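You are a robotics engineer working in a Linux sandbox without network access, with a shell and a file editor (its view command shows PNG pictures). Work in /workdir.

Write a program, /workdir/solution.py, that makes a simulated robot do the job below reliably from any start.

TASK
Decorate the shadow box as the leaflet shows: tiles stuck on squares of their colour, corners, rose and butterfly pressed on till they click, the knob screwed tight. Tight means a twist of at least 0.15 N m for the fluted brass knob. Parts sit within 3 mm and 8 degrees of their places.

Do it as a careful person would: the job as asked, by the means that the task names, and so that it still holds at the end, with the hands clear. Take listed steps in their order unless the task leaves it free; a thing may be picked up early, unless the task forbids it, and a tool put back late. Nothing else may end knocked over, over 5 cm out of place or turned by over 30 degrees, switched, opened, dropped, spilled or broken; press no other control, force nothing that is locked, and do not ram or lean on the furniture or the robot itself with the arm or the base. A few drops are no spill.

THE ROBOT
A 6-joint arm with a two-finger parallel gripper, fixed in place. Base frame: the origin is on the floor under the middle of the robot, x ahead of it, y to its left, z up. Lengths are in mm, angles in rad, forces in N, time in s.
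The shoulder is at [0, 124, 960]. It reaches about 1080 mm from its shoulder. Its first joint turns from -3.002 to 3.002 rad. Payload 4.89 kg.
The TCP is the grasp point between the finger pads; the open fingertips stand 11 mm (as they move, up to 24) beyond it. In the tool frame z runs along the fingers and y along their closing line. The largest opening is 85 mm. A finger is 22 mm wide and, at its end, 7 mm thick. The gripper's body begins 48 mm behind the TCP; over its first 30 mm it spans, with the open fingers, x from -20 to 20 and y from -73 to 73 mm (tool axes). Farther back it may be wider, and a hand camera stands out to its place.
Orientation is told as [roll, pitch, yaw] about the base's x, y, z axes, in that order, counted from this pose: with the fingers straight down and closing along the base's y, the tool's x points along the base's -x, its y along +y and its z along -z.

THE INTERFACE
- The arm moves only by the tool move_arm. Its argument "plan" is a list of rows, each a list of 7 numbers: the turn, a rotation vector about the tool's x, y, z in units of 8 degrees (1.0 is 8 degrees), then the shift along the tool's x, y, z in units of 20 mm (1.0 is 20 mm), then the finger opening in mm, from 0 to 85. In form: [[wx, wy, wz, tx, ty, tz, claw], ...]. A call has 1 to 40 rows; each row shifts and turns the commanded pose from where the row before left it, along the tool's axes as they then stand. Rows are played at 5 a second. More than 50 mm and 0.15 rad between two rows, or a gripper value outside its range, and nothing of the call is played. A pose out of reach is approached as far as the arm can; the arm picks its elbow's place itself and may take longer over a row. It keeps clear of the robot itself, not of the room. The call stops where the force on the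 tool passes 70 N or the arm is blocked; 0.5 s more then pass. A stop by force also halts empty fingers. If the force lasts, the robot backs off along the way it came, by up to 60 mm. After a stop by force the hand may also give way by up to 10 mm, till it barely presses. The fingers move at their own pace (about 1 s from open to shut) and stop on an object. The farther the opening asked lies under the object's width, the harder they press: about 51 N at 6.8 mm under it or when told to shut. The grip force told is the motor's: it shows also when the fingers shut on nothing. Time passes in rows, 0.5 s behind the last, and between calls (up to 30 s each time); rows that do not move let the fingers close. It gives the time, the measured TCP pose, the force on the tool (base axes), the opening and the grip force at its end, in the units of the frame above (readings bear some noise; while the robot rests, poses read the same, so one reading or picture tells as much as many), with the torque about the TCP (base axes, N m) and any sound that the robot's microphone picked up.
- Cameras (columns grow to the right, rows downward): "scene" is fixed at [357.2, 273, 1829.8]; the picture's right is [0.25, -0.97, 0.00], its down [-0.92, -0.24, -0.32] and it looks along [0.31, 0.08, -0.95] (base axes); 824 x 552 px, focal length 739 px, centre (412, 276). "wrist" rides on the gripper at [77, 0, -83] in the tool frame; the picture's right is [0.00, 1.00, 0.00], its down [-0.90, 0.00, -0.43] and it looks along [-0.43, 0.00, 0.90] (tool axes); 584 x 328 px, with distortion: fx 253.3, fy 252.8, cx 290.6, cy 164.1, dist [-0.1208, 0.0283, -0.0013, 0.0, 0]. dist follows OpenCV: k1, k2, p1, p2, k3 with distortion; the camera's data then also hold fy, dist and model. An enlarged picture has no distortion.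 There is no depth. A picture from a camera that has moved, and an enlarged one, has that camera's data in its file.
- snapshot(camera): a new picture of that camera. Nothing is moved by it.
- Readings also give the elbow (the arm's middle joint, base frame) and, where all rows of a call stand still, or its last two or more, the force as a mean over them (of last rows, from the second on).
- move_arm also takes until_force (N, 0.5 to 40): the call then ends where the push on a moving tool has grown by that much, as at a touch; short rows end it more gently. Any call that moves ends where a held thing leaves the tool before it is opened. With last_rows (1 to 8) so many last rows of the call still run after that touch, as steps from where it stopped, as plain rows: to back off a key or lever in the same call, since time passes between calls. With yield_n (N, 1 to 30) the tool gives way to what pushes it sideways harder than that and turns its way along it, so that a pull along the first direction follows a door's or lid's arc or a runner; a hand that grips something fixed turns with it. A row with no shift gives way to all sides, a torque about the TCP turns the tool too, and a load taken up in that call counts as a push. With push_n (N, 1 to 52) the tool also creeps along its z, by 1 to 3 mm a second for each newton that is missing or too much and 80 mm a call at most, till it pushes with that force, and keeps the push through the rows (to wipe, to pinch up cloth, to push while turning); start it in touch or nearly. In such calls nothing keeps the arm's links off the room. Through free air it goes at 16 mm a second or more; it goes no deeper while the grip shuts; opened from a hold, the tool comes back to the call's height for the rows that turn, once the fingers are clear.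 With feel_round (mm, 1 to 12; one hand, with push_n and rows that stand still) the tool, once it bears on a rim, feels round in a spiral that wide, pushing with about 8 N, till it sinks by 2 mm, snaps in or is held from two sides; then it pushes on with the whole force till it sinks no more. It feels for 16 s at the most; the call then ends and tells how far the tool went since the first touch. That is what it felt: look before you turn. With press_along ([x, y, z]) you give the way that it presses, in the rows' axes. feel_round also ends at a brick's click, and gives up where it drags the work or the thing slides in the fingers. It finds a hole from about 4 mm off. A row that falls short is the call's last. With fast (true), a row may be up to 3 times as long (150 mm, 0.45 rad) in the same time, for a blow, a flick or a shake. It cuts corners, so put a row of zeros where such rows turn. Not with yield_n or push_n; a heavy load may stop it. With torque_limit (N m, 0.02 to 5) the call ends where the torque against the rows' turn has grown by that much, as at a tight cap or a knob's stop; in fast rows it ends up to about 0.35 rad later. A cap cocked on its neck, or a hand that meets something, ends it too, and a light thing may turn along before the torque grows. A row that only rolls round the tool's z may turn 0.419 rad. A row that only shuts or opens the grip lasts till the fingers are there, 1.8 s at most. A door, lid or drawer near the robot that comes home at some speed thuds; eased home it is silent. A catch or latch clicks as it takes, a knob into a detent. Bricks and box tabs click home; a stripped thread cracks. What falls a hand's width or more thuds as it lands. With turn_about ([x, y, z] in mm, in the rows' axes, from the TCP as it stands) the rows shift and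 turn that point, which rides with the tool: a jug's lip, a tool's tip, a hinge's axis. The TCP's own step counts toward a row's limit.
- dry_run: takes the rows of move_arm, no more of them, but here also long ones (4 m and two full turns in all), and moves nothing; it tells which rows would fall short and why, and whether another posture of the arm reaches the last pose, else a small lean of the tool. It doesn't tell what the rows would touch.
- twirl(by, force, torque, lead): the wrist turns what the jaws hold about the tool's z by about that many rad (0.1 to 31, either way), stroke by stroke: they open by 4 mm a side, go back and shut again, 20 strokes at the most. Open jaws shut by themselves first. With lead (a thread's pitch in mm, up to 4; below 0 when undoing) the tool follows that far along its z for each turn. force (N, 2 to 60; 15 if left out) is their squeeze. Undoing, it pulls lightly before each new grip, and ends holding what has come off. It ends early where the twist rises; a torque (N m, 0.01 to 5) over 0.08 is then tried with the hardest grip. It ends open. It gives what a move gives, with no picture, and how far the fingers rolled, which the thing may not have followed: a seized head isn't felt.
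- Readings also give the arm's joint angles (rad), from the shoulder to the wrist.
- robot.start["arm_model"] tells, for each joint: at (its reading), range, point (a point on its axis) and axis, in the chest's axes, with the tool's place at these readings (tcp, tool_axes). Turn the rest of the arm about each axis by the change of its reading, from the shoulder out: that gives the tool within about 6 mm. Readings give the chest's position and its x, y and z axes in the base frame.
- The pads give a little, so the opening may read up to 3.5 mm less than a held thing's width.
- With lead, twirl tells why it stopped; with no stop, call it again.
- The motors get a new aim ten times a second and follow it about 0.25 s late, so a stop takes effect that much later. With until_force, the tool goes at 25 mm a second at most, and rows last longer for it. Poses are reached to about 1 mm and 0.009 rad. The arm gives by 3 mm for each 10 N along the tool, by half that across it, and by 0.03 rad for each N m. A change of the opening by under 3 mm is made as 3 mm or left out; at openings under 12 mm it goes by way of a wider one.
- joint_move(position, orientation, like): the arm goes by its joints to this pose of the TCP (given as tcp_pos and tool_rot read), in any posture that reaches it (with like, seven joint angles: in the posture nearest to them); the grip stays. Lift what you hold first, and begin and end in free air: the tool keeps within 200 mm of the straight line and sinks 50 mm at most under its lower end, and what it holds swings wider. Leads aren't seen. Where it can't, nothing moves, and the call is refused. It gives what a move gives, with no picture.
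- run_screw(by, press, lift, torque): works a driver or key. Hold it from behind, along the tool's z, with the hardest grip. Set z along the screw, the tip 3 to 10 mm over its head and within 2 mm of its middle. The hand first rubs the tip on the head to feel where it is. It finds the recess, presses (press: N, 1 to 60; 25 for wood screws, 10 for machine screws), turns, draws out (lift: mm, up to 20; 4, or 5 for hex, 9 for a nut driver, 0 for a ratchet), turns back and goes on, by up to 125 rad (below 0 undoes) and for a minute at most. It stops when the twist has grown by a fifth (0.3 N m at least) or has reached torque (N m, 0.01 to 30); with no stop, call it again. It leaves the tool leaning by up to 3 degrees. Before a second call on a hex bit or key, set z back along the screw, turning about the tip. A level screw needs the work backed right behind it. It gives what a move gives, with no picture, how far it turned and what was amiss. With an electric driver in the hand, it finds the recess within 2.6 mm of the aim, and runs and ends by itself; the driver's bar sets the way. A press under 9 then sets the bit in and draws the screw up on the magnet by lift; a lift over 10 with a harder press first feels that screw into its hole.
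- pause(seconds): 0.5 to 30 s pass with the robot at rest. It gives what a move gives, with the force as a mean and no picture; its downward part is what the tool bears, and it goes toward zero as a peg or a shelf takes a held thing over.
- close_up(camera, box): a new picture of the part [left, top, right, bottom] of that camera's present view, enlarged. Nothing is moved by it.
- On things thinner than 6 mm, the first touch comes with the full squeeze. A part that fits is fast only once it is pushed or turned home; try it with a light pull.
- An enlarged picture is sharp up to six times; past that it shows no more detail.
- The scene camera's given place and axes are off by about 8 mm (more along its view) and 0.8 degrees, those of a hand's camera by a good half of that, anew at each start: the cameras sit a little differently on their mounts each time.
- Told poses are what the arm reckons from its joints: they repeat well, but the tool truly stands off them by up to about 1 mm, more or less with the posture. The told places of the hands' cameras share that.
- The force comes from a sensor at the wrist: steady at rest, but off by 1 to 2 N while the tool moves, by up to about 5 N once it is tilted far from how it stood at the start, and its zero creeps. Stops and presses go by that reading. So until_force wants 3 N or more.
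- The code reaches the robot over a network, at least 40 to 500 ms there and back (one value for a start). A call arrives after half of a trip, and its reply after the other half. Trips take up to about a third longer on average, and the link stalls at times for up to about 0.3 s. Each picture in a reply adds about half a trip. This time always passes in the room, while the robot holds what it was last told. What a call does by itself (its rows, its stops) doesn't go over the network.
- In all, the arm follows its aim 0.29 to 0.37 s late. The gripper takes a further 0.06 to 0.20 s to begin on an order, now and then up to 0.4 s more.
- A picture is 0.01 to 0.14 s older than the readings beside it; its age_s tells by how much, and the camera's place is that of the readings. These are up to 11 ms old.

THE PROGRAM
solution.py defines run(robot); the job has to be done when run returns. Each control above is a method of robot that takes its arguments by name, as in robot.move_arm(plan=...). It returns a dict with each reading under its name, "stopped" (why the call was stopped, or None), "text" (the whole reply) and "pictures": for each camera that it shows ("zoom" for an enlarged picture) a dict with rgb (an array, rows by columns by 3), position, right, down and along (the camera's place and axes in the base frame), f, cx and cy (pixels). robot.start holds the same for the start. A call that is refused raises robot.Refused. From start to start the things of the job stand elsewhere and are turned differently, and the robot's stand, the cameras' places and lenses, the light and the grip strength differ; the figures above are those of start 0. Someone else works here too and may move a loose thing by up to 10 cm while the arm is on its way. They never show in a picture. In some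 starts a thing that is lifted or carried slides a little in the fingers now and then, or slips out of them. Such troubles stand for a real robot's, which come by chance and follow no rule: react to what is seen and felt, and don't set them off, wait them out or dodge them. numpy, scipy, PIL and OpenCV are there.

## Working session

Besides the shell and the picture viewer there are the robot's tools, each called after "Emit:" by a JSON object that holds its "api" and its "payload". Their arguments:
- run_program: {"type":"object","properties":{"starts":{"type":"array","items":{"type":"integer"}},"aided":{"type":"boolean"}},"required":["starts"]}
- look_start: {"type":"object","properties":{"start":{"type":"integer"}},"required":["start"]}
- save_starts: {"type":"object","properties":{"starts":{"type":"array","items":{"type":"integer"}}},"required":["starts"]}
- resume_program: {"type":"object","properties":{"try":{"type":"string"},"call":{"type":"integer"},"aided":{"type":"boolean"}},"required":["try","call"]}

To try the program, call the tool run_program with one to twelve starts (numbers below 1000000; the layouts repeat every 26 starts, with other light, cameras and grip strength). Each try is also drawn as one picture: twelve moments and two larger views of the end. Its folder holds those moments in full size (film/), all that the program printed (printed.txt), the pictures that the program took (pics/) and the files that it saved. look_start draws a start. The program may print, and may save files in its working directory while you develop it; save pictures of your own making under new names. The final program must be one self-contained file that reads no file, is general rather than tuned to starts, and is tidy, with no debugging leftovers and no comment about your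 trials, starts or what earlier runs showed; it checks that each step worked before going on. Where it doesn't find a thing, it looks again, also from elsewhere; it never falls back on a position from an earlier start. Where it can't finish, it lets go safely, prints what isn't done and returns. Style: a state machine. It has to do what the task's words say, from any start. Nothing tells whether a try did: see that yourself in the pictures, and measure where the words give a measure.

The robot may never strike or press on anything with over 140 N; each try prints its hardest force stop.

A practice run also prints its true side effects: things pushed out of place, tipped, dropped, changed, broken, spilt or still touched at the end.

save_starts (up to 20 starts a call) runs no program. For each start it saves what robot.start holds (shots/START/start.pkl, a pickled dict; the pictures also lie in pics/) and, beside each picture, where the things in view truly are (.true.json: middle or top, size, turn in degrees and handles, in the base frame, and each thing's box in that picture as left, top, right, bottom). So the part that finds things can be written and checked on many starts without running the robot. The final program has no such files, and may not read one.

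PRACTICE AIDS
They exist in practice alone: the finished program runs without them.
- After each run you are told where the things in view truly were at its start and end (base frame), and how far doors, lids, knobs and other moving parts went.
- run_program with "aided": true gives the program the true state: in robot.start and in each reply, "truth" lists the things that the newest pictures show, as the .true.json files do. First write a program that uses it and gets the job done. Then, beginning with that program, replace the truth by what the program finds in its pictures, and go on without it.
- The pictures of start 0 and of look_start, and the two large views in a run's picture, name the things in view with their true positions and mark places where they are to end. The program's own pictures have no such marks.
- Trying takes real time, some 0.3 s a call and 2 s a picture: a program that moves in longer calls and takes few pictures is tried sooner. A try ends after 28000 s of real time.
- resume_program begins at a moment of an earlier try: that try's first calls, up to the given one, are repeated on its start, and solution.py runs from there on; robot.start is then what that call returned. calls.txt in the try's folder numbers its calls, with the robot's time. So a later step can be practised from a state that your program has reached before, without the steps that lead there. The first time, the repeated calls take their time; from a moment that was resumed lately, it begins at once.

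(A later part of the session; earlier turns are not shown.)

Emit:
{"api": "run_program", "payload": {"starts": [130,132,133,136,137,142], "aided": true}}

```text
start 130: the program ran to its end; ended at 1381 s after 705 calls; force stops 0; side effects: none; picture: runs/026_start130/film.png
truly, at the start (base frame, mm): gessoed shadow box middle [673.0, 339.0, 758.0], turned -92.0 degrees; teal pearl tile middle [536.0, 57.0, 734.0], turned -75.0 degrees; pink pearl tile middle [779.0, 154.0, 743.0], turned 111.0 degrees; teal pearl tile middle [611.0, 66.0, 743.0], turned 127.0 degrees; pink pearl tile middle [810.0, -17.0, 743.0], turned -69.0 degrees; teal pearl tile middle [790.0, 66.0, 743.0], turned -69.0 degrees; pink pearl tile middle [614.0, 10.0, 743.0], turned 95.0 degrees; teal pearl tile middle [679.0, 167.0, 743.0], turned 75.0 degrees; pink pearl tile middle [788.0, 110.0, 743.0], turned 36.0 degrees; teal pearl tile middle [674.0, 81.0, 743.0], turned 56.0 degrees; pink pearl tile middle [768.0, -45.0, 738.0], turned 151.0 degrees; filigree corner middle [615.0, 559.0, 744.0], turned -60.0 degrees; filigree corner middle [606.0, 664.0, 744.0], turned 151.0 degrees; filigree corner middle [741.0, 772.0, 736.0], turned -137.0 degrees; filigree corner middle [559.0, 753.0, 737.0], turned 26.0 degrees; brass keyhole trim middle [795.0, 630.0, 742.0], turned -90.0 degrees
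truly, at the end (base frame, mm): gessoed shadow box middle [672.0, 340.0, 758.0], turned -92.0 degrees; teal pearl tile middle [536.0, 57.0, 734.0], turned -75.0 degrees; pink pearl tile middle [647.0, 443.0, 770.0], turned 88.0 degrees; teal pearl tile middle [611.0, 66.0, 743.0], turned 127.0 degrees; pink pearl tile middle [810.0, -17.0, 743.0], turned -69.0 degrees; teal pearl tile middle [677.0, 442.0, 770.0], turned -2.0 degrees; pink pearl tile middle [614.0, 10.0, 743.0], turned 95.0 degrees; teal pearl tile middle [679.0, 167.0, 743.0], turned 75.0 degrees; pink pearl tile middle [788.0, 110.0, 743.0], turned 36.0 degrees; teal pearl tile middle [674.0, 81.0, 743.0], turned 56.0 degrees; pink pearl tile middle [768.0, -45.0, 738.0], turned 150.0 degrees; filigree corner middle [615.0, 559.0, 744.0], turned -59.0 degrees; filigree corner middle [606.0, 664.0, 744.0], turned 151.0 degrees; filigree corner middle [741.0, 772.0, 736.0], turned -137.0 degrees; filigree corner middle [559.0, 754.0, 737.0], turned 28.0 degrees; brass keyhole trim middle [653.0, 606.0, 744.0], turned -166.0 degrees
CHECK: the pink tile does not sit in its place
PICK: the arm did not get there (stopped in row 5: the held thing left the tool; the commanded pose is now the measured one)
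LOCATE: no keyhole trim lies where one seemed to
Not done: keyhole trim, knob, rose, butterfly.
SCORE ['keyh 296.7/74/2']

start 132: the program ran to its end; ended at 2162 s after 667 calls; force stops 0; side effects: none; picture: runs/026_start132/film.png
truly, at the start (base frame, mm): gessoed shadow box middle [563.0, 370.0, 758.0], turned -87.0 degrees; teal pearl tile middle [638.0, 115.0, 743.0], turned -120.0 degrees; pink pearl tile middle [679.0, 162.0, 743.0], turned 87.0 degrees; teal pearl tile middle [750.0, 77.0, 734.0], turned -108.0 degrees; pink pearl tile middle [699.0, 101.0, 743.0], turned -107.0 degrees; teal pearl tile middle [466.0, -11.0, 743.0], turned -14.0 degrees; pink pearl tile middle [691.0, -4.0, 743.0], turned -69.0 degrees; teal pearl tile middle [557.0, 183.0, 739.0], turned 154.0 degrees; pink pearl tile middle [444.0, 150.0, 740.0], turned 0.0 degrees; teal pearl tile middle [599.0, -28.0, 743.0], turned -134.0 degrees; pink pearl tile middle [701.0, 59.0, 743.0], turned 164.0 degrees; filigree corner middle [630.0, 782.0, 736.0], turned 45.0 degrees; filigree corner middle [562.0, 696.0, 744.0], turned 96.0 degrees; filigree corner middle [428.0, 562.0, 740.0], turned 173.0 degrees; filigree corner middle [500.0, 609.0, 744.0], turned -168.0 degrees; brass keyhole trim middle [757.0, 664.0, 739.0], turned 144.0 degrees
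truly, at the end (base frame, mm): gessoed shadow box middle [557.0, 347.0, 758.0], turned -62.0 degrees; teal pearl tile middle [509.0, 439.0, 771.0], turned -62.0 degrees; pink pearl tile middle [679.0, 162.0, 743.0], turned 87.0 degrees; teal pearl tile middle [750.0, 77.0, 734.0], turned -108.0 degrees; pink pearl tile middle [483.0, 426.0, 770.0], turned -152.0 degrees; teal pearl tile middle [466.0, -11.0, 743.0], turned -14.0 degrees; pink pearl tile middle [691.0, -4.0, 743.0], turned -69.0 degrees; teal pearl tile middle [557.0, 182.0, 739.0], turned 157.0 degrees; pink pearl tile middle [444.0, 150.0, 740.0], turned 0.0 degrees; teal pearl tile middle [599.0, -28.0, 743.0], turned -134.0 degrees; pink pearl tile middle [701.0, 59.0, 743.0], turned 164.0 degrees; filigree corner middle [630.0, 782.0, 736.0], turned 45.0 degrees; filigree corner middle [562.0, 696.0, 744.0], turned 96.0 degrees; filigree corner middle [428.0, 562.0, 740.0], turned 173.0 degrees; filigree corner middle [500.0, 609.0, 744.0], turned -168.0 degrees; brass keyhole trim middle [648.0, 396.0, 770.0], turned -62.0 degrees
CHECK: the pink tile does not sit in its place
PRESS: the knob stands too high
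LOCATE: no knob lies where one seemed to
LOCATE: no knob lies where one seemed to
PICK: the knob is caught on the box
PICK: the rose is not where it was
AIM: forced drop
LOCATE: no rose lies where one seemed to
LOCATE: no rose lies where one seemed to
LOCATE: no rose lies where one seemed to
LOCATE: no rose lies where one seemed to
crash
SCORE ['pink 2.4/0/0']

start 133: the program ran to its end; ended at 1579 s after 371 calls; force stops 0; side effects: none; picture: runs/026_start133/film.png
truly, at the start (base frame, mm): gessoed shadow box middle [620.0, 356.0, 758.0], turned -86.0 degrees; teal pearl tile middle [738.0, 121.0, 743.0], turned -102.0 degrees; pink pearl tile middle [714.0, 182.0, 739.0], turned -117.0 degrees; teal pearl tile middle [791.0, -6.0, 734.0], turned 91.0 degrees; pink pearl tile middle [522.0, 16.0, 743.0], turned -151.0 degrees; teal pearl tile middle [660.0, -40.0, 739.0], turned -114.0 degrees; pink pearl tile middle [605.0, 70.0, 743.0], turned 47.0 degrees; teal pearl tile middle [650.0, 122.0, 743.0], turned -90.0 degrees; pink pearl tile middle [646.0, 185.0, 738.0], turned 48.0 degrees; teal pearl tile middle [653.0, 20.0, 743.0], turned 162.0 degrees; pink pearl tile middle [792.0, 95.0, 739.0], turned -157.0 degrees; filigree corner middle [659.0, 556.0, 744.0], turned -158.0 degrees; filigree corner middle [539.0, 627.0, 744.0], turned 0.0 degrees; filigree corner middle [593.0, 699.0, 744.0], turned 90.0 degrees; filigree corner middle [566.0, 788.0, 736.0], turned -22.0 degrees; brass keyhole trim middle [789.0, 699.0, 741.0], turned 167.0 degrees
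truly, at the end (base frame, mm): gessoed shadow box middle [620.0, 356.0, 758.0], turned -86.0 degrees; teal pearl tile middle [613.0, 459.0, 770.0], turned -86.0 degrees; pink pearl tile middle [714.0, 182.0, 739.0], turned -116.0 degrees; teal pearl tile middle [791.0, -6.0, 734.0], turned 90.0 degrees; pink pearl tile middle [522.0, 16.0, 743.0], turned -151.0 degrees; teal pearl tile middle [660.0, -40.0, 739.0], turned -115.0 degrees; pink pearl tile middle [605.0, 70.0, 743.0], turned 47.0 degrees; teal pearl tile middle [650.0, 122.0, 743.0], turned -90.0 degrees; pink pearl tile middle [646.0, 185.0, 738.0], turned 48.0 degrees; teal pearl tile middle [653.0, 20.0, 743.0], turned 163.0 degrees; pink pearl tile middle [583.0, 456.0, 770.0], turned -176.0 degrees; filigree corner middle [658.0, 556.0, 744.0], turned -158.0 degrees; filigree corner middle [538.0, 627.0, 744.0], turned 0.0 degrees; filigree corner middle [592.0, 699.0, 744.0], turned 90.0 degrees; filigree corner middle [566.0, 788.0, 736.0], turned -22.0 degrees; brass keyhole trim middle [722.0, 363.0, 770.0], turned -86.0 degrees
CHECK: the pink tile does not sit in its place
PICK: the keyhole trim is not where it was
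PRESS: the knob stands too high
No knob is to be found.
Not done: knob, rose, butterfly.
SCORE ok

start 136: the program ran to its end; ended at 1037 s after 427 calls; force stops 0; side effects: none; picture: runs/026_start136/film.png
truly, at the start (base frame, mm): gessoed shadow box middle [672.0, 355.0, 758.0], turned -90.0 degrees; teal pearl tile middle [570.0, 161.0, 743.0], turned -64.0 degrees; pink pearl tile middle [745.0, 180.0, 739.0], turned 119.0 degrees; teal pearl tile middle [793.0, 49.0, 743.0], turned -57.0 degrees; pink pearl tile middle [801.0, -28.0, 743.0], turned -137.0 degrees; teal pearl tile middle [751.0, -44.0, 734.0], turned -77.0 degrees; pink pearl tile middle [692.0, -11.0, 743.0], turned 125.0 degrees; teal pearl tile middle [551.0, 16.0, 743.0], turned 147.0 degrees; pink pearl tile middle [678.0, 167.0, 742.0], turned -90.0 degrees; teal pearl tile middle [847.0, 93.0, 734.0], turned 171.0 degrees; pink pearl tile middle [595.0, -14.0, 743.0], turned -127.0 degrees; filigree corner middle [561.0, 753.0, 741.0], turned -20.0 degrees; filigree corner middle [589.0, 627.0, 744.0], turned 0.0 degrees; filigree corner middle [698.0, 790.0, 736.0], turned 56.0 degrees; filigree corner middle [573.0, 556.0, 744.0], turned -54.0 degrees; brass keyhole trim middle [846.0, 690.0, 740.0], turned -33.0 degrees
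truly, at the end (base frame, mm): gessoed shadow box middle [672.0, 355.0, 758.0], turned -90.0 degrees; teal pearl tile middle [570.0, 161.0, 743.0], turned -64.0 degrees; pink pearl tile middle [745.0, 180.0, 739.0], turned 119.0 degrees; teal pearl tile middle [793.0, 49.0, 743.0], turned -57.0 degrees; pink pearl tile middle [642.0, 453.0, 770.0], turned -94.0 degrees; teal pearl tile middle [751.0, -44.0, 734.0], turned -77.0 degrees; pink pearl tile middle [692.0, -11.0, 743.0], turned 125.0 degrees; teal pearl tile middle [551.0, 16.0, 743.0], turned 147.0 degrees; pink pearl tile middle [678.0, 167.0, 742.0], turned -90.0 degrees; teal pearl tile middle [680.0, 448.0, 770.0], turned 180.0 degrees; pink pearl tile middle [595.0, -14.0, 743.0], turned -127.0 degrees; filigree corner middle [561.0, 753.0, 740.0], turned -20.0 degrees; filigree corner middle [588.0, 627.0, 744.0], turned 0.0 degrees; filigree corner middle [698.0, 790.0, 736.0], turned 56.0 degrees; filigree corner middle [572.0, 556.0, 744.0], turned -54.0 degrees; brass keyhole trim middle [775.0, 355.0, 770.0], turned -90.0 degrees
CHECK: the teal tile does not sit in its place
AIM: forced drop
The box is decorated.
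SCORE ['pink 5.0/4/0', 'teal 12.8/-0/0']

start 137: the program ran to its end; ended at 837 s after 416 calls; force stops 0; side effects: sb rose on the floor; picture: runs/026_start137/film.png
truly, at the start (base frame, mm): gessoed shadow box middle [542.0, -301.0, 758.0], turned -136.0 degrees; teal pearl tile middle [338.0, -366.0, 738.0], turned -117.0 degrees; pink pearl tile middle [499.0, -623.0, 734.0], turned -54.0 degrees; teal pearl tile middle [200.0, -547.0, 739.0], turned 177.0 degrees; pink pearl tile middle [323.0, -600.0, 743.0], turned -143.0 degrees; teal pearl tile middle [335.0, -479.0, 743.0], turned 104.0 degrees; pink pearl tile middle [318.0, -662.0, 734.0], turned -55.0 degrees; teal pearl tile middle [481.0, -517.0, 741.0], turned -74.0 degrees; pink pearl tile middle [427.0, -484.0, 743.0], turned -131.0 degrees; teal pearl tile middle [248.0, -582.0, 740.0], turned 23.0 degrees; pink pearl tile middle [266.0, -485.0, 743.0], turned -167.0 degrees; filigree corner middle [715.0, 0.0, 744.0], turned -11.0 degrees; filigree corner middle [604.0, -91.0, 742.0], turned -55.0 degrees; filigree corner middle [830.0, -11.0, 736.0], turned -24.0 degrees; filigree corner middle [711.0, -127.0, 744.0], turned 135.0 degrees; brass keyhole trim middle [831.0, -223.0, 742.0], turned -135.0 degrees
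truly, at the end (base frame, mm): gessoed shadow box middle [542.0, -301.0, 758.0], turned -136.0 degrees; teal pearl tile middle [338.0, -366.0, 738.0], turned -117.0 degrees; pink pearl tile middle [595.0, -208.0, 770.0], turned -136.0 degrees; teal pearl tile middle [200.0, -547.0, 739.0], turned 177.0 degrees; pink pearl tile middle [323.0, -600.0, 743.0], turned -143.0 degrees; teal pearl tile middle [335.0, -479.0, 743.0], turned 104.0 degrees; pink pearl tile middle [318.0, -662.0, 734.0], turned -55.0 degrees; teal pearl tile middle [615.0, -229.0, 770.0], turned -136.0 degrees; pink pearl tile middle [427.0, -484.0, 743.0], turned -131.0 degrees; teal pearl tile middle [248.0, -582.0, 740.0], turned 23.0 degrees; pink pearl tile middle [266.0, -485.0, 743.0], turned -167.0 degrees; filigree corner middle [715.0, 0.0, 744.0], turned -11.0 degrees; filigree corner middle [604.0, -91.0, 742.0], turned -55.0 degrees; filigree corner middle [830.0, -11.0, 736.0], turned -24.0 degrees; filigree corner middle [711.0, -127.0, 744.0], turned 135.0 degrees; brass keyhole trim middle [613.0, -376.0, 770.0], turned -136.0 degrees
 row can; nothing moved
RECOVER: row 13 steps farther than a row can; nothing moved
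RECOVER: row 13 steps farther than a row can; nothing moved
RECOVER: row 13 steps farther than a row can; nothing moved
RECOVER: row 13 steps farther than a row can; nothing moved
RECOVER: row 13 steps farther than a row can; nothing moved
RECOVER: row 13 steps farther than a row can; nothing moved
RECOVER: row 13 steps farther than a row can; nothing moved
RECOVER: row 13 steps farther than a row can; nothing moved
RECOVER: row 13 steps farther than a row can; nothing moved
RECOVER: row 13 steps farther than a row can; nothing moved
RECOVER: row 13 steps farther than a row can; nothing moved
RECOVER: row 13 steps farther than a row can; nothing moved
RECOVER: row 13 steps farther than a row can; nothing moved
RECOVER: row 13 steps farther than a row can; nothing moved
RECOVER: row 13 steps farther than a row can; nothing moved
RECOVER: row 13 steps farther than a row can; nothing moved
RECOVER: row 13 steps farther than a row can; nothing moved
RECOVER: row 13 steps farther than a row can; nothing moved
RECOVER: row 13 steps farther than a row can; nothing moved
RECOVER: row 13 steps farther than a row can; nothing moved
RECOVER: row 13 steps farther than a row can; nothing moved
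RECOVER: row 13 steps farther than a row can; nothing moved
RECOVER: row 13 steps farther than a row can; nothing moved
RECOVER: row 13 steps farther than a row can; nothing moved
RECOVER: row 13 steps farther than a row can; nothing moved
RECOVER: row 13 steps farther than a row can; nothing moved
RECOVER: row 13 steps farther than a row can; nothing moved
RECOVER: row 13 steps farther than a row can; nothing moved
RECOVER: row 13 steps farther than a row can; nothing moved
RECOVER: row 13 steps farther than a row can; nothing moved
RECOVER: row 13 steps farther than a row can; nothing moved
RECOVER: row 13 steps farther than a row can; nothing moved
RECOVER: row 13 steps farther than a row can; nothing moved
RECOVER: row 13 steps farther than a row can; nothing moved
RECOVER: row 13 steps farther than a row can; nothing moved
RECOVER: row 13 steps farther than a row can; nothing moved
RECOVER: row 13 steps farther than a row can; nothing moved
RECOVER: row 13 steps farther than a row can; nothing moved
RECOVER: row 13 steps farther than a row can; nothing moved
RECOVER: row 13 steps farther than a row can; nothing moved
LEAVE: the arm did not get there (it fell short)
Not done: rose, butterfly.

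start 142: the program ran to its end; ended at 1248 s after 423 calls; force stops 0; side effects: none; picture: runs/026_start142/film.png
truly, at the start (base frame, mm): gessoed shadow box middle [570.0, 409.0, 758.0], turned -7.0 degrees; teal pearl tile middle [611.0, 230.0, 739.0], turned -140.0 degrees; pink pearl tile middle [698.0, 232.0, 739.0], turned 12.0 degrees; teal pearl tile middle [653.0, 23.0, 743.0], turned 14.0 degrees; pink pearl tile middle [728.0, 64.0, 743.0], turned -18.0 degrees; teal pearl tile middle [611.0, 51.0, 743.0], turned 94.0 degrees; pink pearl tile middle [604.0, 118.0, 743.0], turned -117.0 degrees; teal pearl tile middle [464.0, 178.0, 743.0], turned -119.0 degrees; pink pearl tile middle [678.0, 162.0, 743.0], turned -69.0 degrees; teal pearl tile middle [705.0, 13.0, 740.0], turned -103.0 degrees; pink pearl tile middle [495.0, 34.0, 743.0], turned 162.0 degrees; filigree corner middle [617.0, 840.0, 736.0], turned -3.0 degrees; filigree corner middle [467.0, 725.0, 744.0], turned 170.0 degrees; filigree corner middle [454.0, 636.0, 746.0], turned -50.0 degrees; filigree corner middle [543.0, 663.0, 744.0], turned 180.0 degrees; brass keyhole trim middle [782.0, 743.0, 734.0], turned 141.0 degrees
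truly, at the end (base frame, mm): gessoed shadow box middle [569.0, 413.0, 758.0], turned -7.0 degrees; teal pearl tile middle [611.0, 230.0, 739.0], turned -140.0 degrees; pink pearl tile middle [698.0, 232.0, 739.0], turned 12.0 degrees; teal pearl tile middle [653.0, 23.0, 743.0], turned 14.0 degrees; pink pearl tile middle [728.0, 64.0, 743.0], turned -18.0 degrees; teal pearl tile middle [611.0, 51.0, 743.0], turned 94.0 degrees; pink pearl tile middle [604.0, 118.0, 743.0], turned -117.0 degrees; teal pearl tile middle [464.0, 178.0, 743.0], turned -119.0 degrees; pink pearl tile middle [463.0, 397.0, 771.0], turned -97.0 degrees; teal pearl tile middle [467.0, 425.0, 770.0], turned 83.0 degrees; pink pearl tile middle [495.0, 34.0, 743.0], turned 162.0 degrees; filigree corner middle [617.0, 840.0, 736.0], turned -3.0 degrees; filigree corner middle [466.0, 725.0, 744.0], turned 170.0 degrees; filigree corner middle [454.0, 636.0, 746.0], turned -50.0 degrees; filigree corner middle [542.0, 663.0, 744.0], turned -180.0 degrees; brass keyhole trim middle [583.0, 515.0, 770.0], turned -7.0 degrees
CHECK: the pink tile does not sit in its place
AIM: forced drop
The box is decorated.
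SCORE ok
TILT [1, 1]
```

```bash
cd /workdir; ls; wc -l src/*; cat src/10* src/20* src/30*
```

```text
__pycache__
dev
log.txt
pics
runs
shots
solution.py
src
start0
tmp
   97 src/10_geometry.py
  141 src/20_kit.py
  189 src/30_arm.py
   97 src/40_pictures.py
  140 src/50_finding.py
  102 src/60_fitting.py
   74 src/65_poses.py
  126 src/70_terrain.py
  217 src/75_planning.py
  199 src/80_eyes.py
  174 src/85_hand.py
  233 src/90_job.py
 1789 total
from dataclasses import dataclass
from enum import Enum, auto
from functools import lru_cache
from itertools import product

import cv2
import numpy as np
from scipy import ndimage
from scipy.optimize import least_squares
from scipy.spatial import cKDTree
from scipy.spatial.transform import Rotation

UP = np.array([0.0, 0.0, 1.0])


class Setback(Exception):
    """A step did not work out; the state machine decides what to do next."""


# ---------------------------------------------------------------- geometry

def unit(v):
    v = np.asarray(v, float)
    return v / np.maximum(np.linalg.norm(v, axis=-1, keepdims=True), 1e-12)


def wrap(angle, period=2 * np.pi):
    return (angle + period / 2) % period - period / 2


def heading(angle):
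    return np.array([np.cos(angle), np.sin(angle), 0.0])


def rotation(vector):
    return cv2.Rodrigues(np.asarray(vector, float))[0]


def rotation_vector(matrix):
    return Rotation.from_matrix(matrix).as_rotvec()


def angle_between(a, b):
    return float(np.arccos(np.clip(unit(a) @ unit(b), -1, 1)))


def swing(a, b):
    """The smallest rotation that takes direction a to direction b."""
    return rotation(unit(np.cross(a, b)) * angle_between(a, b))


def frame(origin=(0, 0, 0), axes=None, yaw=0.0):
    pose = np.eye(4)
    pose[:3, :3] = rotation(UP * yaw) if axes is None else axes
    pose[:3, 3] = origin
    return pose


def inverse(pose):
    return frame(-pose[:3, :3].T @ pose[:3, 3], pose[:3, :3].T)


def apply(pose, points):
    return np.asarray(points, float) @ pose[:3, :3].T + pose[:3, 3]


def shifted(pose, offset):
    return frame(pose[:3, 3] + offset, pose[:3, :3])


def nudged(pose, step):
    """The pose shifted by step[:3] and turned about its origin by step[3:]."""
    return frame(pose[:3, 3] + step[:3], rotation(step[3:]) @ pose[:3, :3])


def slid(pose, point, step):
    """The pose carried along as a point is shifted by step[:3] and turned by step[3:]."""
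    return nudged(frame(point), step) @ shifted(pose, -point)


def difference(pose, other):
    """The step that nudges other onto pose."""
    return np.r_[pose[:3, 3] - other[:3, 3], rotation_vector(pose[:3, :3] @ other[:3, :3].T)]


def yaw_of(pose):
    return float(np.arctan2(pose[1, 0], pose[0, 0]))


def tilt_of(pose):
    return angle_between(pose[:3, 2], UP)


def grid(*axes):
    return np.stack(np.meshgrid(*axes, indexing="ij"), -1).reshape(-1, len(axes)).astype(float)


# ---------------------------------------------------------------- the kit

def rectangle(half_x, half_y=None):
    return np.array([[1, 1], [-1, 1], [-1, -1], [1, -1]]) * [half_x, half_y or half_x]


def circle(radius, count=36):
    angles = np.arange(count) * 2 * np.pi / count
    return radius * np.c_[np.cos(angles), np.sin(angles)]


def mirrored(half, signs):
    return np.vstack([half, np.array(half)[::-1] * signs])


def raised(outline, height):
    return np.c_[outline, np.full(len(outline), float(height))]


def prism(outline, bottom, top):
    return np.array([raised(outline, bottom), raised(outline, top)])


def turned(*profile):
    return np.array([raised(circle(radius), height) for radius, height in profile])


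def along_edges(starts, ends, spacing):
    """Points along straight edges, and the direction of the edge at each."""
    counts = np.int32(np.ceil(np.linalg.norm(ends - starts, axis=1) / spacing))
    points = [a + (b - a) * (k + 0.5) / n for a, b, n in zip(starts, ends, counts) for k in range(n)]
    return np.reshape(points, (-1, 3)), np.repeat(unit(ends - starts), counts, axis=0)


class Shape:
    """A body made of solids, each a stack of rings. Marks are rings that show within its outline."""

    def __init__(self, *solids, marks=()):
        self.solids = solids
        self.corners = np.vstack([solid.reshape(-1, 3) for solid in solids])
        self.middle = (self.corners.min(0) + self.corners.max(0)) / 2
        self.radius = np.linalg.norm(self.corners - self.middle, axis=1).max()
        self.height = self.corners[:, 2].max()
        self.widest = max(solids[0][::-1], key=lambda ring: cv2.contourArea(np.float32(ring[:, :2])))
        spacing = self.radius / 50
        pairs = [(s, np.roll(s, 1, axis=1)) for s in solids] + [(s[:-1], s[1:]) for s in solids]
        starts, ends = (np.vstack([pair[k].reshape(-1, 3) for pair in pairs]) for k in (0, 1))
        self.points = along_edges(starts, ends, spacing)[0]
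        self.marks = [along_edges(ring, np.roll(ring, 1, axis=0), 2 * spacing) for ring in marks]


@dataclass(frozen=True, eq=False)
class Kind:
    """A kind of part. Its frame has the origin under its middle or its hole, and z up."""

    name: str
    colours: tuple
    shape: Shape
    width: float       # between the pads
    waist: float       # the height at which the pads take it
    floor: float       # the height that the fingertips stay above
    closings: tuple    # the directions, in degrees, along which the fingers may close
    symmetry: int = 1  # how many ways round it may sit
    spots: tuple = (0,)

    @property
    def tile(self):
        return self.shape is TILE_SHAPE

    @property
    def face(self):
        """The shape and the colours by which it is known when it lies on the table."""
        return (TILE_TOP, (f"{self.colours[0]} top",)) if self.tile else (self.shape, self.colours)


@dataclass(eq=False)
class Part:
    kind: Kind
    pose: np.ndarray
    score: float = 1.0


@dataclass(eq=False)
class Place:
    """Where on the box a part belongs, and at which step of the leaflet."""

    step: int
    kind: Kind
    seat: np.ndarray
    entry: float = 0.0  # how high over its seat the part meets its pin or the stud
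    pin: tuple = ()     # where a brass pin stands, seen from the seat
    done: bool = False


BOX_HALF, BOX_OPENING, BOX_HEIGHT, BOX_DEPTH = 127.0, 79.0, 36.0, 30.0
BOARD_HALF, BOARD_APART, BOARD_HEIGHT = (140.0, 100.0), 280.0, 8.0
SQUARES = np.array([(-103, y) for y in range(-60, 61, 30)] + [(x, -103) for x in range(-60, 61, 30)], float)
POST_RADIUS, POST_TOP, STUD_HEIGHT, KEYHOLE = 11.0, -9.1, 20.0, 38.0
ANY_WAY = tuple(range(0, 360, 15))

BOX_TOP = Shape(*(prism((rectangle(BOX_HALF, (BOX_HALF - BOX_OPENING) / 2) + (0, (BOX_HALF + BOX_OPENING) / 2))
                        @ rotation(UP * side * np.pi / 2)[:2, :2], -0.1, 0) for side in range(4)))
PIN = Shape(turned((2.5, 0), (2.5, 5), (1.4, 7)))
TILE_SHAPE = Shape(np.array([raised(rectangle(half), z) for half, z in ((10.2, 0), (11, 0.8), (11, 8.2), (10.2, 9))]))
TILE_TOP = Shape(prism(rectangle(10.7), 8.4, 8.6))
CORNER_SHAPE = Shape(prism([(-16.4, -16.4), (30.4, -16.4), (27.3, -7.7), (16.9, -3.7), (10.3, 10.3),
                            (-3.7, 16.9), (-7.7, 27.3), (-16.4, 30.4)], 0, 2.6),
                     turned((7.5, 2.6), (7.5, 11)), marks=[raised(circle(7.5), 11)])
TRIM_SHAPE = Shape(prism(mirrored(mirrored([(61.8, 0), (53.8, 6.9), (50.8, 12.4), (44, 16.7), (38, 14.8)], (-1, 1)), (1, -1)),
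                         0, 6.0))
KNOB_SHAPE = Shape(turned((8.5, 0), (9, 3), (6.3, 4.5), (6.3, 8.5), (12.2, 13.5), (14.5, 17.5), (14.7, 24),
                          (12.3, 28.7), (6, 31), (1, 33)))
ROSE_SHAPE = Shape(turned((15.2, 0), (17.1, 2), (17.2, 8), (14, 10), (9, 13), (3, 15.3)))
BUTTERFLY_SHAPE = Shape(prism(mirrored([(1.2, 12.4), (2.9, 10), (2.6, 7), (4, 7), (9, 14), (16, 18.7), (23.8, 21.2),
                                        (27.5, 17.5), (28.8, 10.5), (27, 4.7), (24, 0.7), (19, -1.7), (22.5, -6),
                                        (23.8, -12.3), (19.5, -18), (13.2, -20.6), (8.5, -18), (4.3, -12.6),
                                        (2.3, -12.6), (0, -20)], (-1, 1)), 0, 2.5),
                        turned((7, 2.5), (7, 11.7), (3, 13.5)), marks=[raised(circle(7), 11.7)])

TILES = {colour: Kind(f"{colour} tile", (colour, "dark"), TILE_SHAPE, 22, 5, 1.5, (0, 90, 180, 270), 4)
         for colour in ("pink", "teal")}
CORNER = Kind("corner", ("pewter", "dark"), CORNER_SHAPE, 15, 8, 4.2, ANY_WAY)
TRIM = Kind("keyhole trim", ("brass",), TRIM_SHAPE, 30, 4, 1.3, (90, 270), spots=(0, -12, 12, -24, 24))
KNOB = Kind("knob", ("brass",), KNOB_SHAPE, 29.5, 21, 13, ANY_WAY, 24)
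ROSE = Kind("rose", ("purple",), ROSE_SHAPE, 34, 4.5, 1.5, ANY_WAY, 24)
BUTTERFLY = Kind("butterfly", ("copper",), BUTTERFLY_SHAPE, 14, 8, 4.2, ANY_WAY)
CLICKS = (CORNER, ROSE, BUTTERFLY)
KINDS = (TRIM, ROSE, BUTTERFLY, KNOB, *TILES.values(), CORNER)


def leaflet(square_colours):
    """The places on the box, in the order of the leaflet's steps."""
    pegs = [(rotation(UP * yaw) @ (-109, -109, 0), yaw) for yaw in np.arange(4) * np.pi / 2]
    return ([Place(2, TILES[colour], frame((x, y, 0))) for (x, y), colour in zip(SQUARES, square_colours)]
            + [Place(3, CORNER, frame(origin, yaw=yaw), PIN.height, (0, 0, 0)) for origin, yaw in pegs]
            + [Place(4, TRIM, frame((0, 103, 0)), STUD_HEIGHT, (KEYHOLE, 0, 0)),
               Place(5, KNOB, frame((-28, 103, TRIM_SHAPE.height)), STUD_HEIGHT - TRIM_SHAPE.height),
               Place(6, ROSE, frame((-30, -27.3, POST_TOP)), PIN.height, (0, 0, 0)),
               Place(6, BUTTERFLY, frame((30, 30, POST_TOP)), PIN.height, (0, 0, 0))])


# ---------------------------------------------------------------- the arm

TIP = 24.0
ROW_TURN = np.radians(8)
ROW_SHIFT = 20.0
MAX_ROWS = 40
GIVE = np.array([0.12, 0.12, 0.3])  # mm for each newton
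MOUNT = frame((76.9, 0, -83), np.array([[0, -0.9028, -0.4301], [1, 0, 0], [0, -0.4301, 0.9028]]))


def tip_length(opening):
    """How far the fingertips stand beyond the TCP."""
    return float(np.interp(opening, [0, 13, 22, 28, 34, 45, 60, 85],
                           [23.8, 24.2, 24.1, 23.8, 23.3, 22.0, 19.1, 10.9]))


class Kinematics:
    """Closed-form posture of the arm, elbow up, from the robot's own arm model."""

    def __init__(self, start):
        model = start["arm_model"]
        points = np.array(model["point"]) + start["chest position"]
        tcp = np.array(model["tcp"]) + start["chest position"]
        side, link, along = (np.array(model["axis"][k]) for k in (1, 5, 6))
        self.base = points[0]
        self.offset = (points[5] - points[0]) @ side
        self.wrist_width = (points[5] - points[4]) @ side
        self.upper, self.fore = (np.linalg.norm(np.cross(points[k + 1] - points[k], side))
                                 for k in (2, 3))
        self.wrist_link = abs((points[6] - points[5]) @ link)
        self.hand = (tcp - points[5]) @ along
        self.max_roll = model["range"][6][1] - 0.06

    def outward(self, point):
        return unit((np.asarray(point) - self.base) * [1, 1, 0])

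    def _wrist(self, tcp, along):
        centre = tcp - self.hand * along
        x, y = centre[:2] - self.base[:2]
        swivel = np.arctan2(y, x) - np.arcsin(min(1.0, self.offset / np.hypot(x, y)))
        side = heading(swivel + np.pi / 2)
        return centre, side, unit(np.cross(along, side))

    def roll(self, pose):
        """The angle of the last joint: 0 with the camera on the robot's side."""
        link = self._wrist(pose[:3, 3], pose[:3, 2])[2]
        return float(np.arctan2(link @ pose[:3, 1], -link @ pose[:3, 0]))

    def pose(self, tcp, along, roll):
        x = rotation(along * roll) @ -self._wrist(tcp, along)[2]
        return frame(tcp, np.column_stack([x, np.cross(along, x), along]))

    def _forearm_end(self, pose):
        centre, side, link = self._wrist(pose[:3, 3], pose[:3, 2])
        knee = centre - self.wrist_link * link
        return centre, knee, side, knee - self.offset * side - self.base

    def slack(self, pose):
        """How much farther the arm could stretch."""
        return self.upper + self.fore - np.linalg.norm(self._forearm_end(pose)[3])

    def reaches(self, pose, margin=4.0):
        _, _, side, span = self._forearm_end(pose)
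        return (self.slack(pose) >= margin and span @ np.cross(side, UP) > 150
                and abs(side @ pose[:3, 2]) < 0.9 and abs(self.roll(pose)) <= self.max_roll)

    def links(self, pose):
        """Points along the wrist and the near half of the forearm."""
        centre, knee, side, span = self._forearm_end(pose)
        end = knee - self.wrist_width * side
        return np.array([centre, centre + 70 * pose[:3, 2], knee, (knee + end) / 2, end,
                         end - 30 * side, end - 100 * unit(span), end - 200 * unit(span)])

    def between(self, start, end, step, turn=0.14):
        """Poses that lead the fingertips straight from start to end within the joints' ranges."""
        tips = [apply(pose, (0, 0, TIP)) for pose in (start, end)]
        rolls = [self.roll(start), self.roll(end)]

        def at(share):
            along = unit(start[:3, 2] * (1 - share) + end[:3, 2] * share)
            tip = tips[0] * (1 - share) + tips[1] * share
            return self.pose(tip - TIP * along, along, rolls[0] * (1 - share) + rolls[1] * share)

        probes = [at(share) for share in np.linspace(0, 1, 7)]
        steps = np.array([difference(b, a) for a, b in zip(probes, probes[1:])])
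        count = 6 * max(np.linalg.norm(steps[:, :3], axis=1).max() / step,
                        np.linalg.norm(steps[:, 3:], axis=1).max() / turn)
        count = max(1, int(np.ceil(count)))
        return [at((k + 1) / count) for k in range(count)]


class Arm:
    """Moves the tool to poses in the base frame and keeps the latest readings."""

    def __init__(self, robot):
        self.robot = robot
        self.kinematics = Kinematics(robot.start)
        self.bias = np.zeros(3)
        self.bias_samples = 0
        self.zero = np.zeros(3)
        self.heard = ""
        self.read(robot.start)
        self.aim = self.pose
        self.claw = min(85.0, self.width)

    def read(self, reply):
        self.reply = reply
        self.width = reply["grip_width"]
        self.force = np.array(reply.get("mean force", reply["ft_force"])) - self.zero
        self.heard += "".join(line for line in reply["text"].splitlines() if line.startswith("heard"))
        return reply

    @property
    def pose(self):
        axes = Rotation.from_euler("xyz", self.reply["tool_rot"]).as_matrix() @ np.diag([-1, 1, -1])
        return frame(self.bias + self.reply["tcp_pos"], axes)

    def agree_with(self, pose):
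        """Brings the TCP readings into line with the pose that the hand camera's data give."""
        self.bias_samples = min(self.bias_samples + 1, 12)
        change = (pose[:3, 3] - self.pose[:3, 3]) / self.bias_samples
        self.bias = self.bias + change
        self.aim = shifted(self.aim, change)

    def play(self, poses, **options):
        """Plays one row for each pose; tells why the arm stopped early, if it did."""
        for first in range(0, len(poses), MAX_ROWS):
            chain = [self.aim] + poses[first:first + MAX_ROWS]
            steps = [inverse(a) @ b for a, b in zip(chain, chain[1:])]
            rows = [np.r_[rotation_vector(s[:3, :3]) / ROW_TURN, s[:3, 3] / ROW_SHIFT, self.claw]
                    for s in steps]
            stopped = self.read(self.robot.move_arm(plan=np.round(rows, 6).tolist(), **options))["stopped"]
            self.aim = chain[-1]
            if stopped or "push_n" in options:
                self.aim = shifted(self.pose, -GIVE * self.force * ("push_n" in options))
                return stopped
        return None

    def move(self, *waypoints, step=42.0, **options):
        """Goes through free air and comes to rest at the last waypoint."""
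        poses = []
        for start, end in zip((self.aim,) + waypoints, waypoints):
            poses += self.kinematics.between(start, end, step)
        stopped = self.play(poses + [poses[-1]] * 2, **options)
        error = difference(self.pose, self.aim)
        if stopped or np.linalg.norm(error[:3]) > 8 or np.linalg.norm(error[3:]) > 0.06:
            self.aim = self.pose
            raise Setback(f"the arm did not get there ({stopped or 'it fell short'})")
        self.aim = nudged(self.aim, error * 0.5)

    def approach(self, pose):
        """Goes slowly to a pose close to things, and stops if it meets one."""
        self.move(pose, step=5.0, until_force=12)

    def settle(self, pose, tolerance=0.25):
        """Goes to a pose nearby and trims away what the joints' friction leaves over."""
        for _ in range(5):
            self.approach(pose)
            if np.linalg.norm((apply(self.pose, (0, 0, TIP)) - apply(pose, (0, 0, TIP)))[:2]) < tolerance:
                break

    def feel(self, offset, force, step=1.0):
        """Shifts the tool slowly till it meets this force; tells whether it did."""
        count = max(1, int(np.ceil(np.linalg.norm(offset) / step)))
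        poses = [shifted(self.aim, offset * (k + 1) / count) for k in range(count)]
        return bool(self.play(poses, until_force=force))

    def tare(self):
        """Takes the force that is read now, in free air, for none."""
        self.zero = self.zero + self.force
        self.force = np.zeros(3)

    def bear(self, push):
        """Leans straight down on something fixed with this force, as the springy arm allows."""
        for _ in range(8):
            excess = self.force - push * UP
            if abs(excess[2]) < 1 + 0.08 * push:
                break
            pose = shifted(self.aim, np.clip(GIVE * excess, (-1, -1, -8), (1, 1, 8)))
            self.play(self.kinematics.between(self.aim, pose, 2.0) + [pose] * 2)

    def rest(self, rows=2, **options):
        return self.play([self.aim] * rows, **options)

    def grip(self, opening):
        self.claw = float(np.clip(opening, 0, 85))
        self.rest()
```

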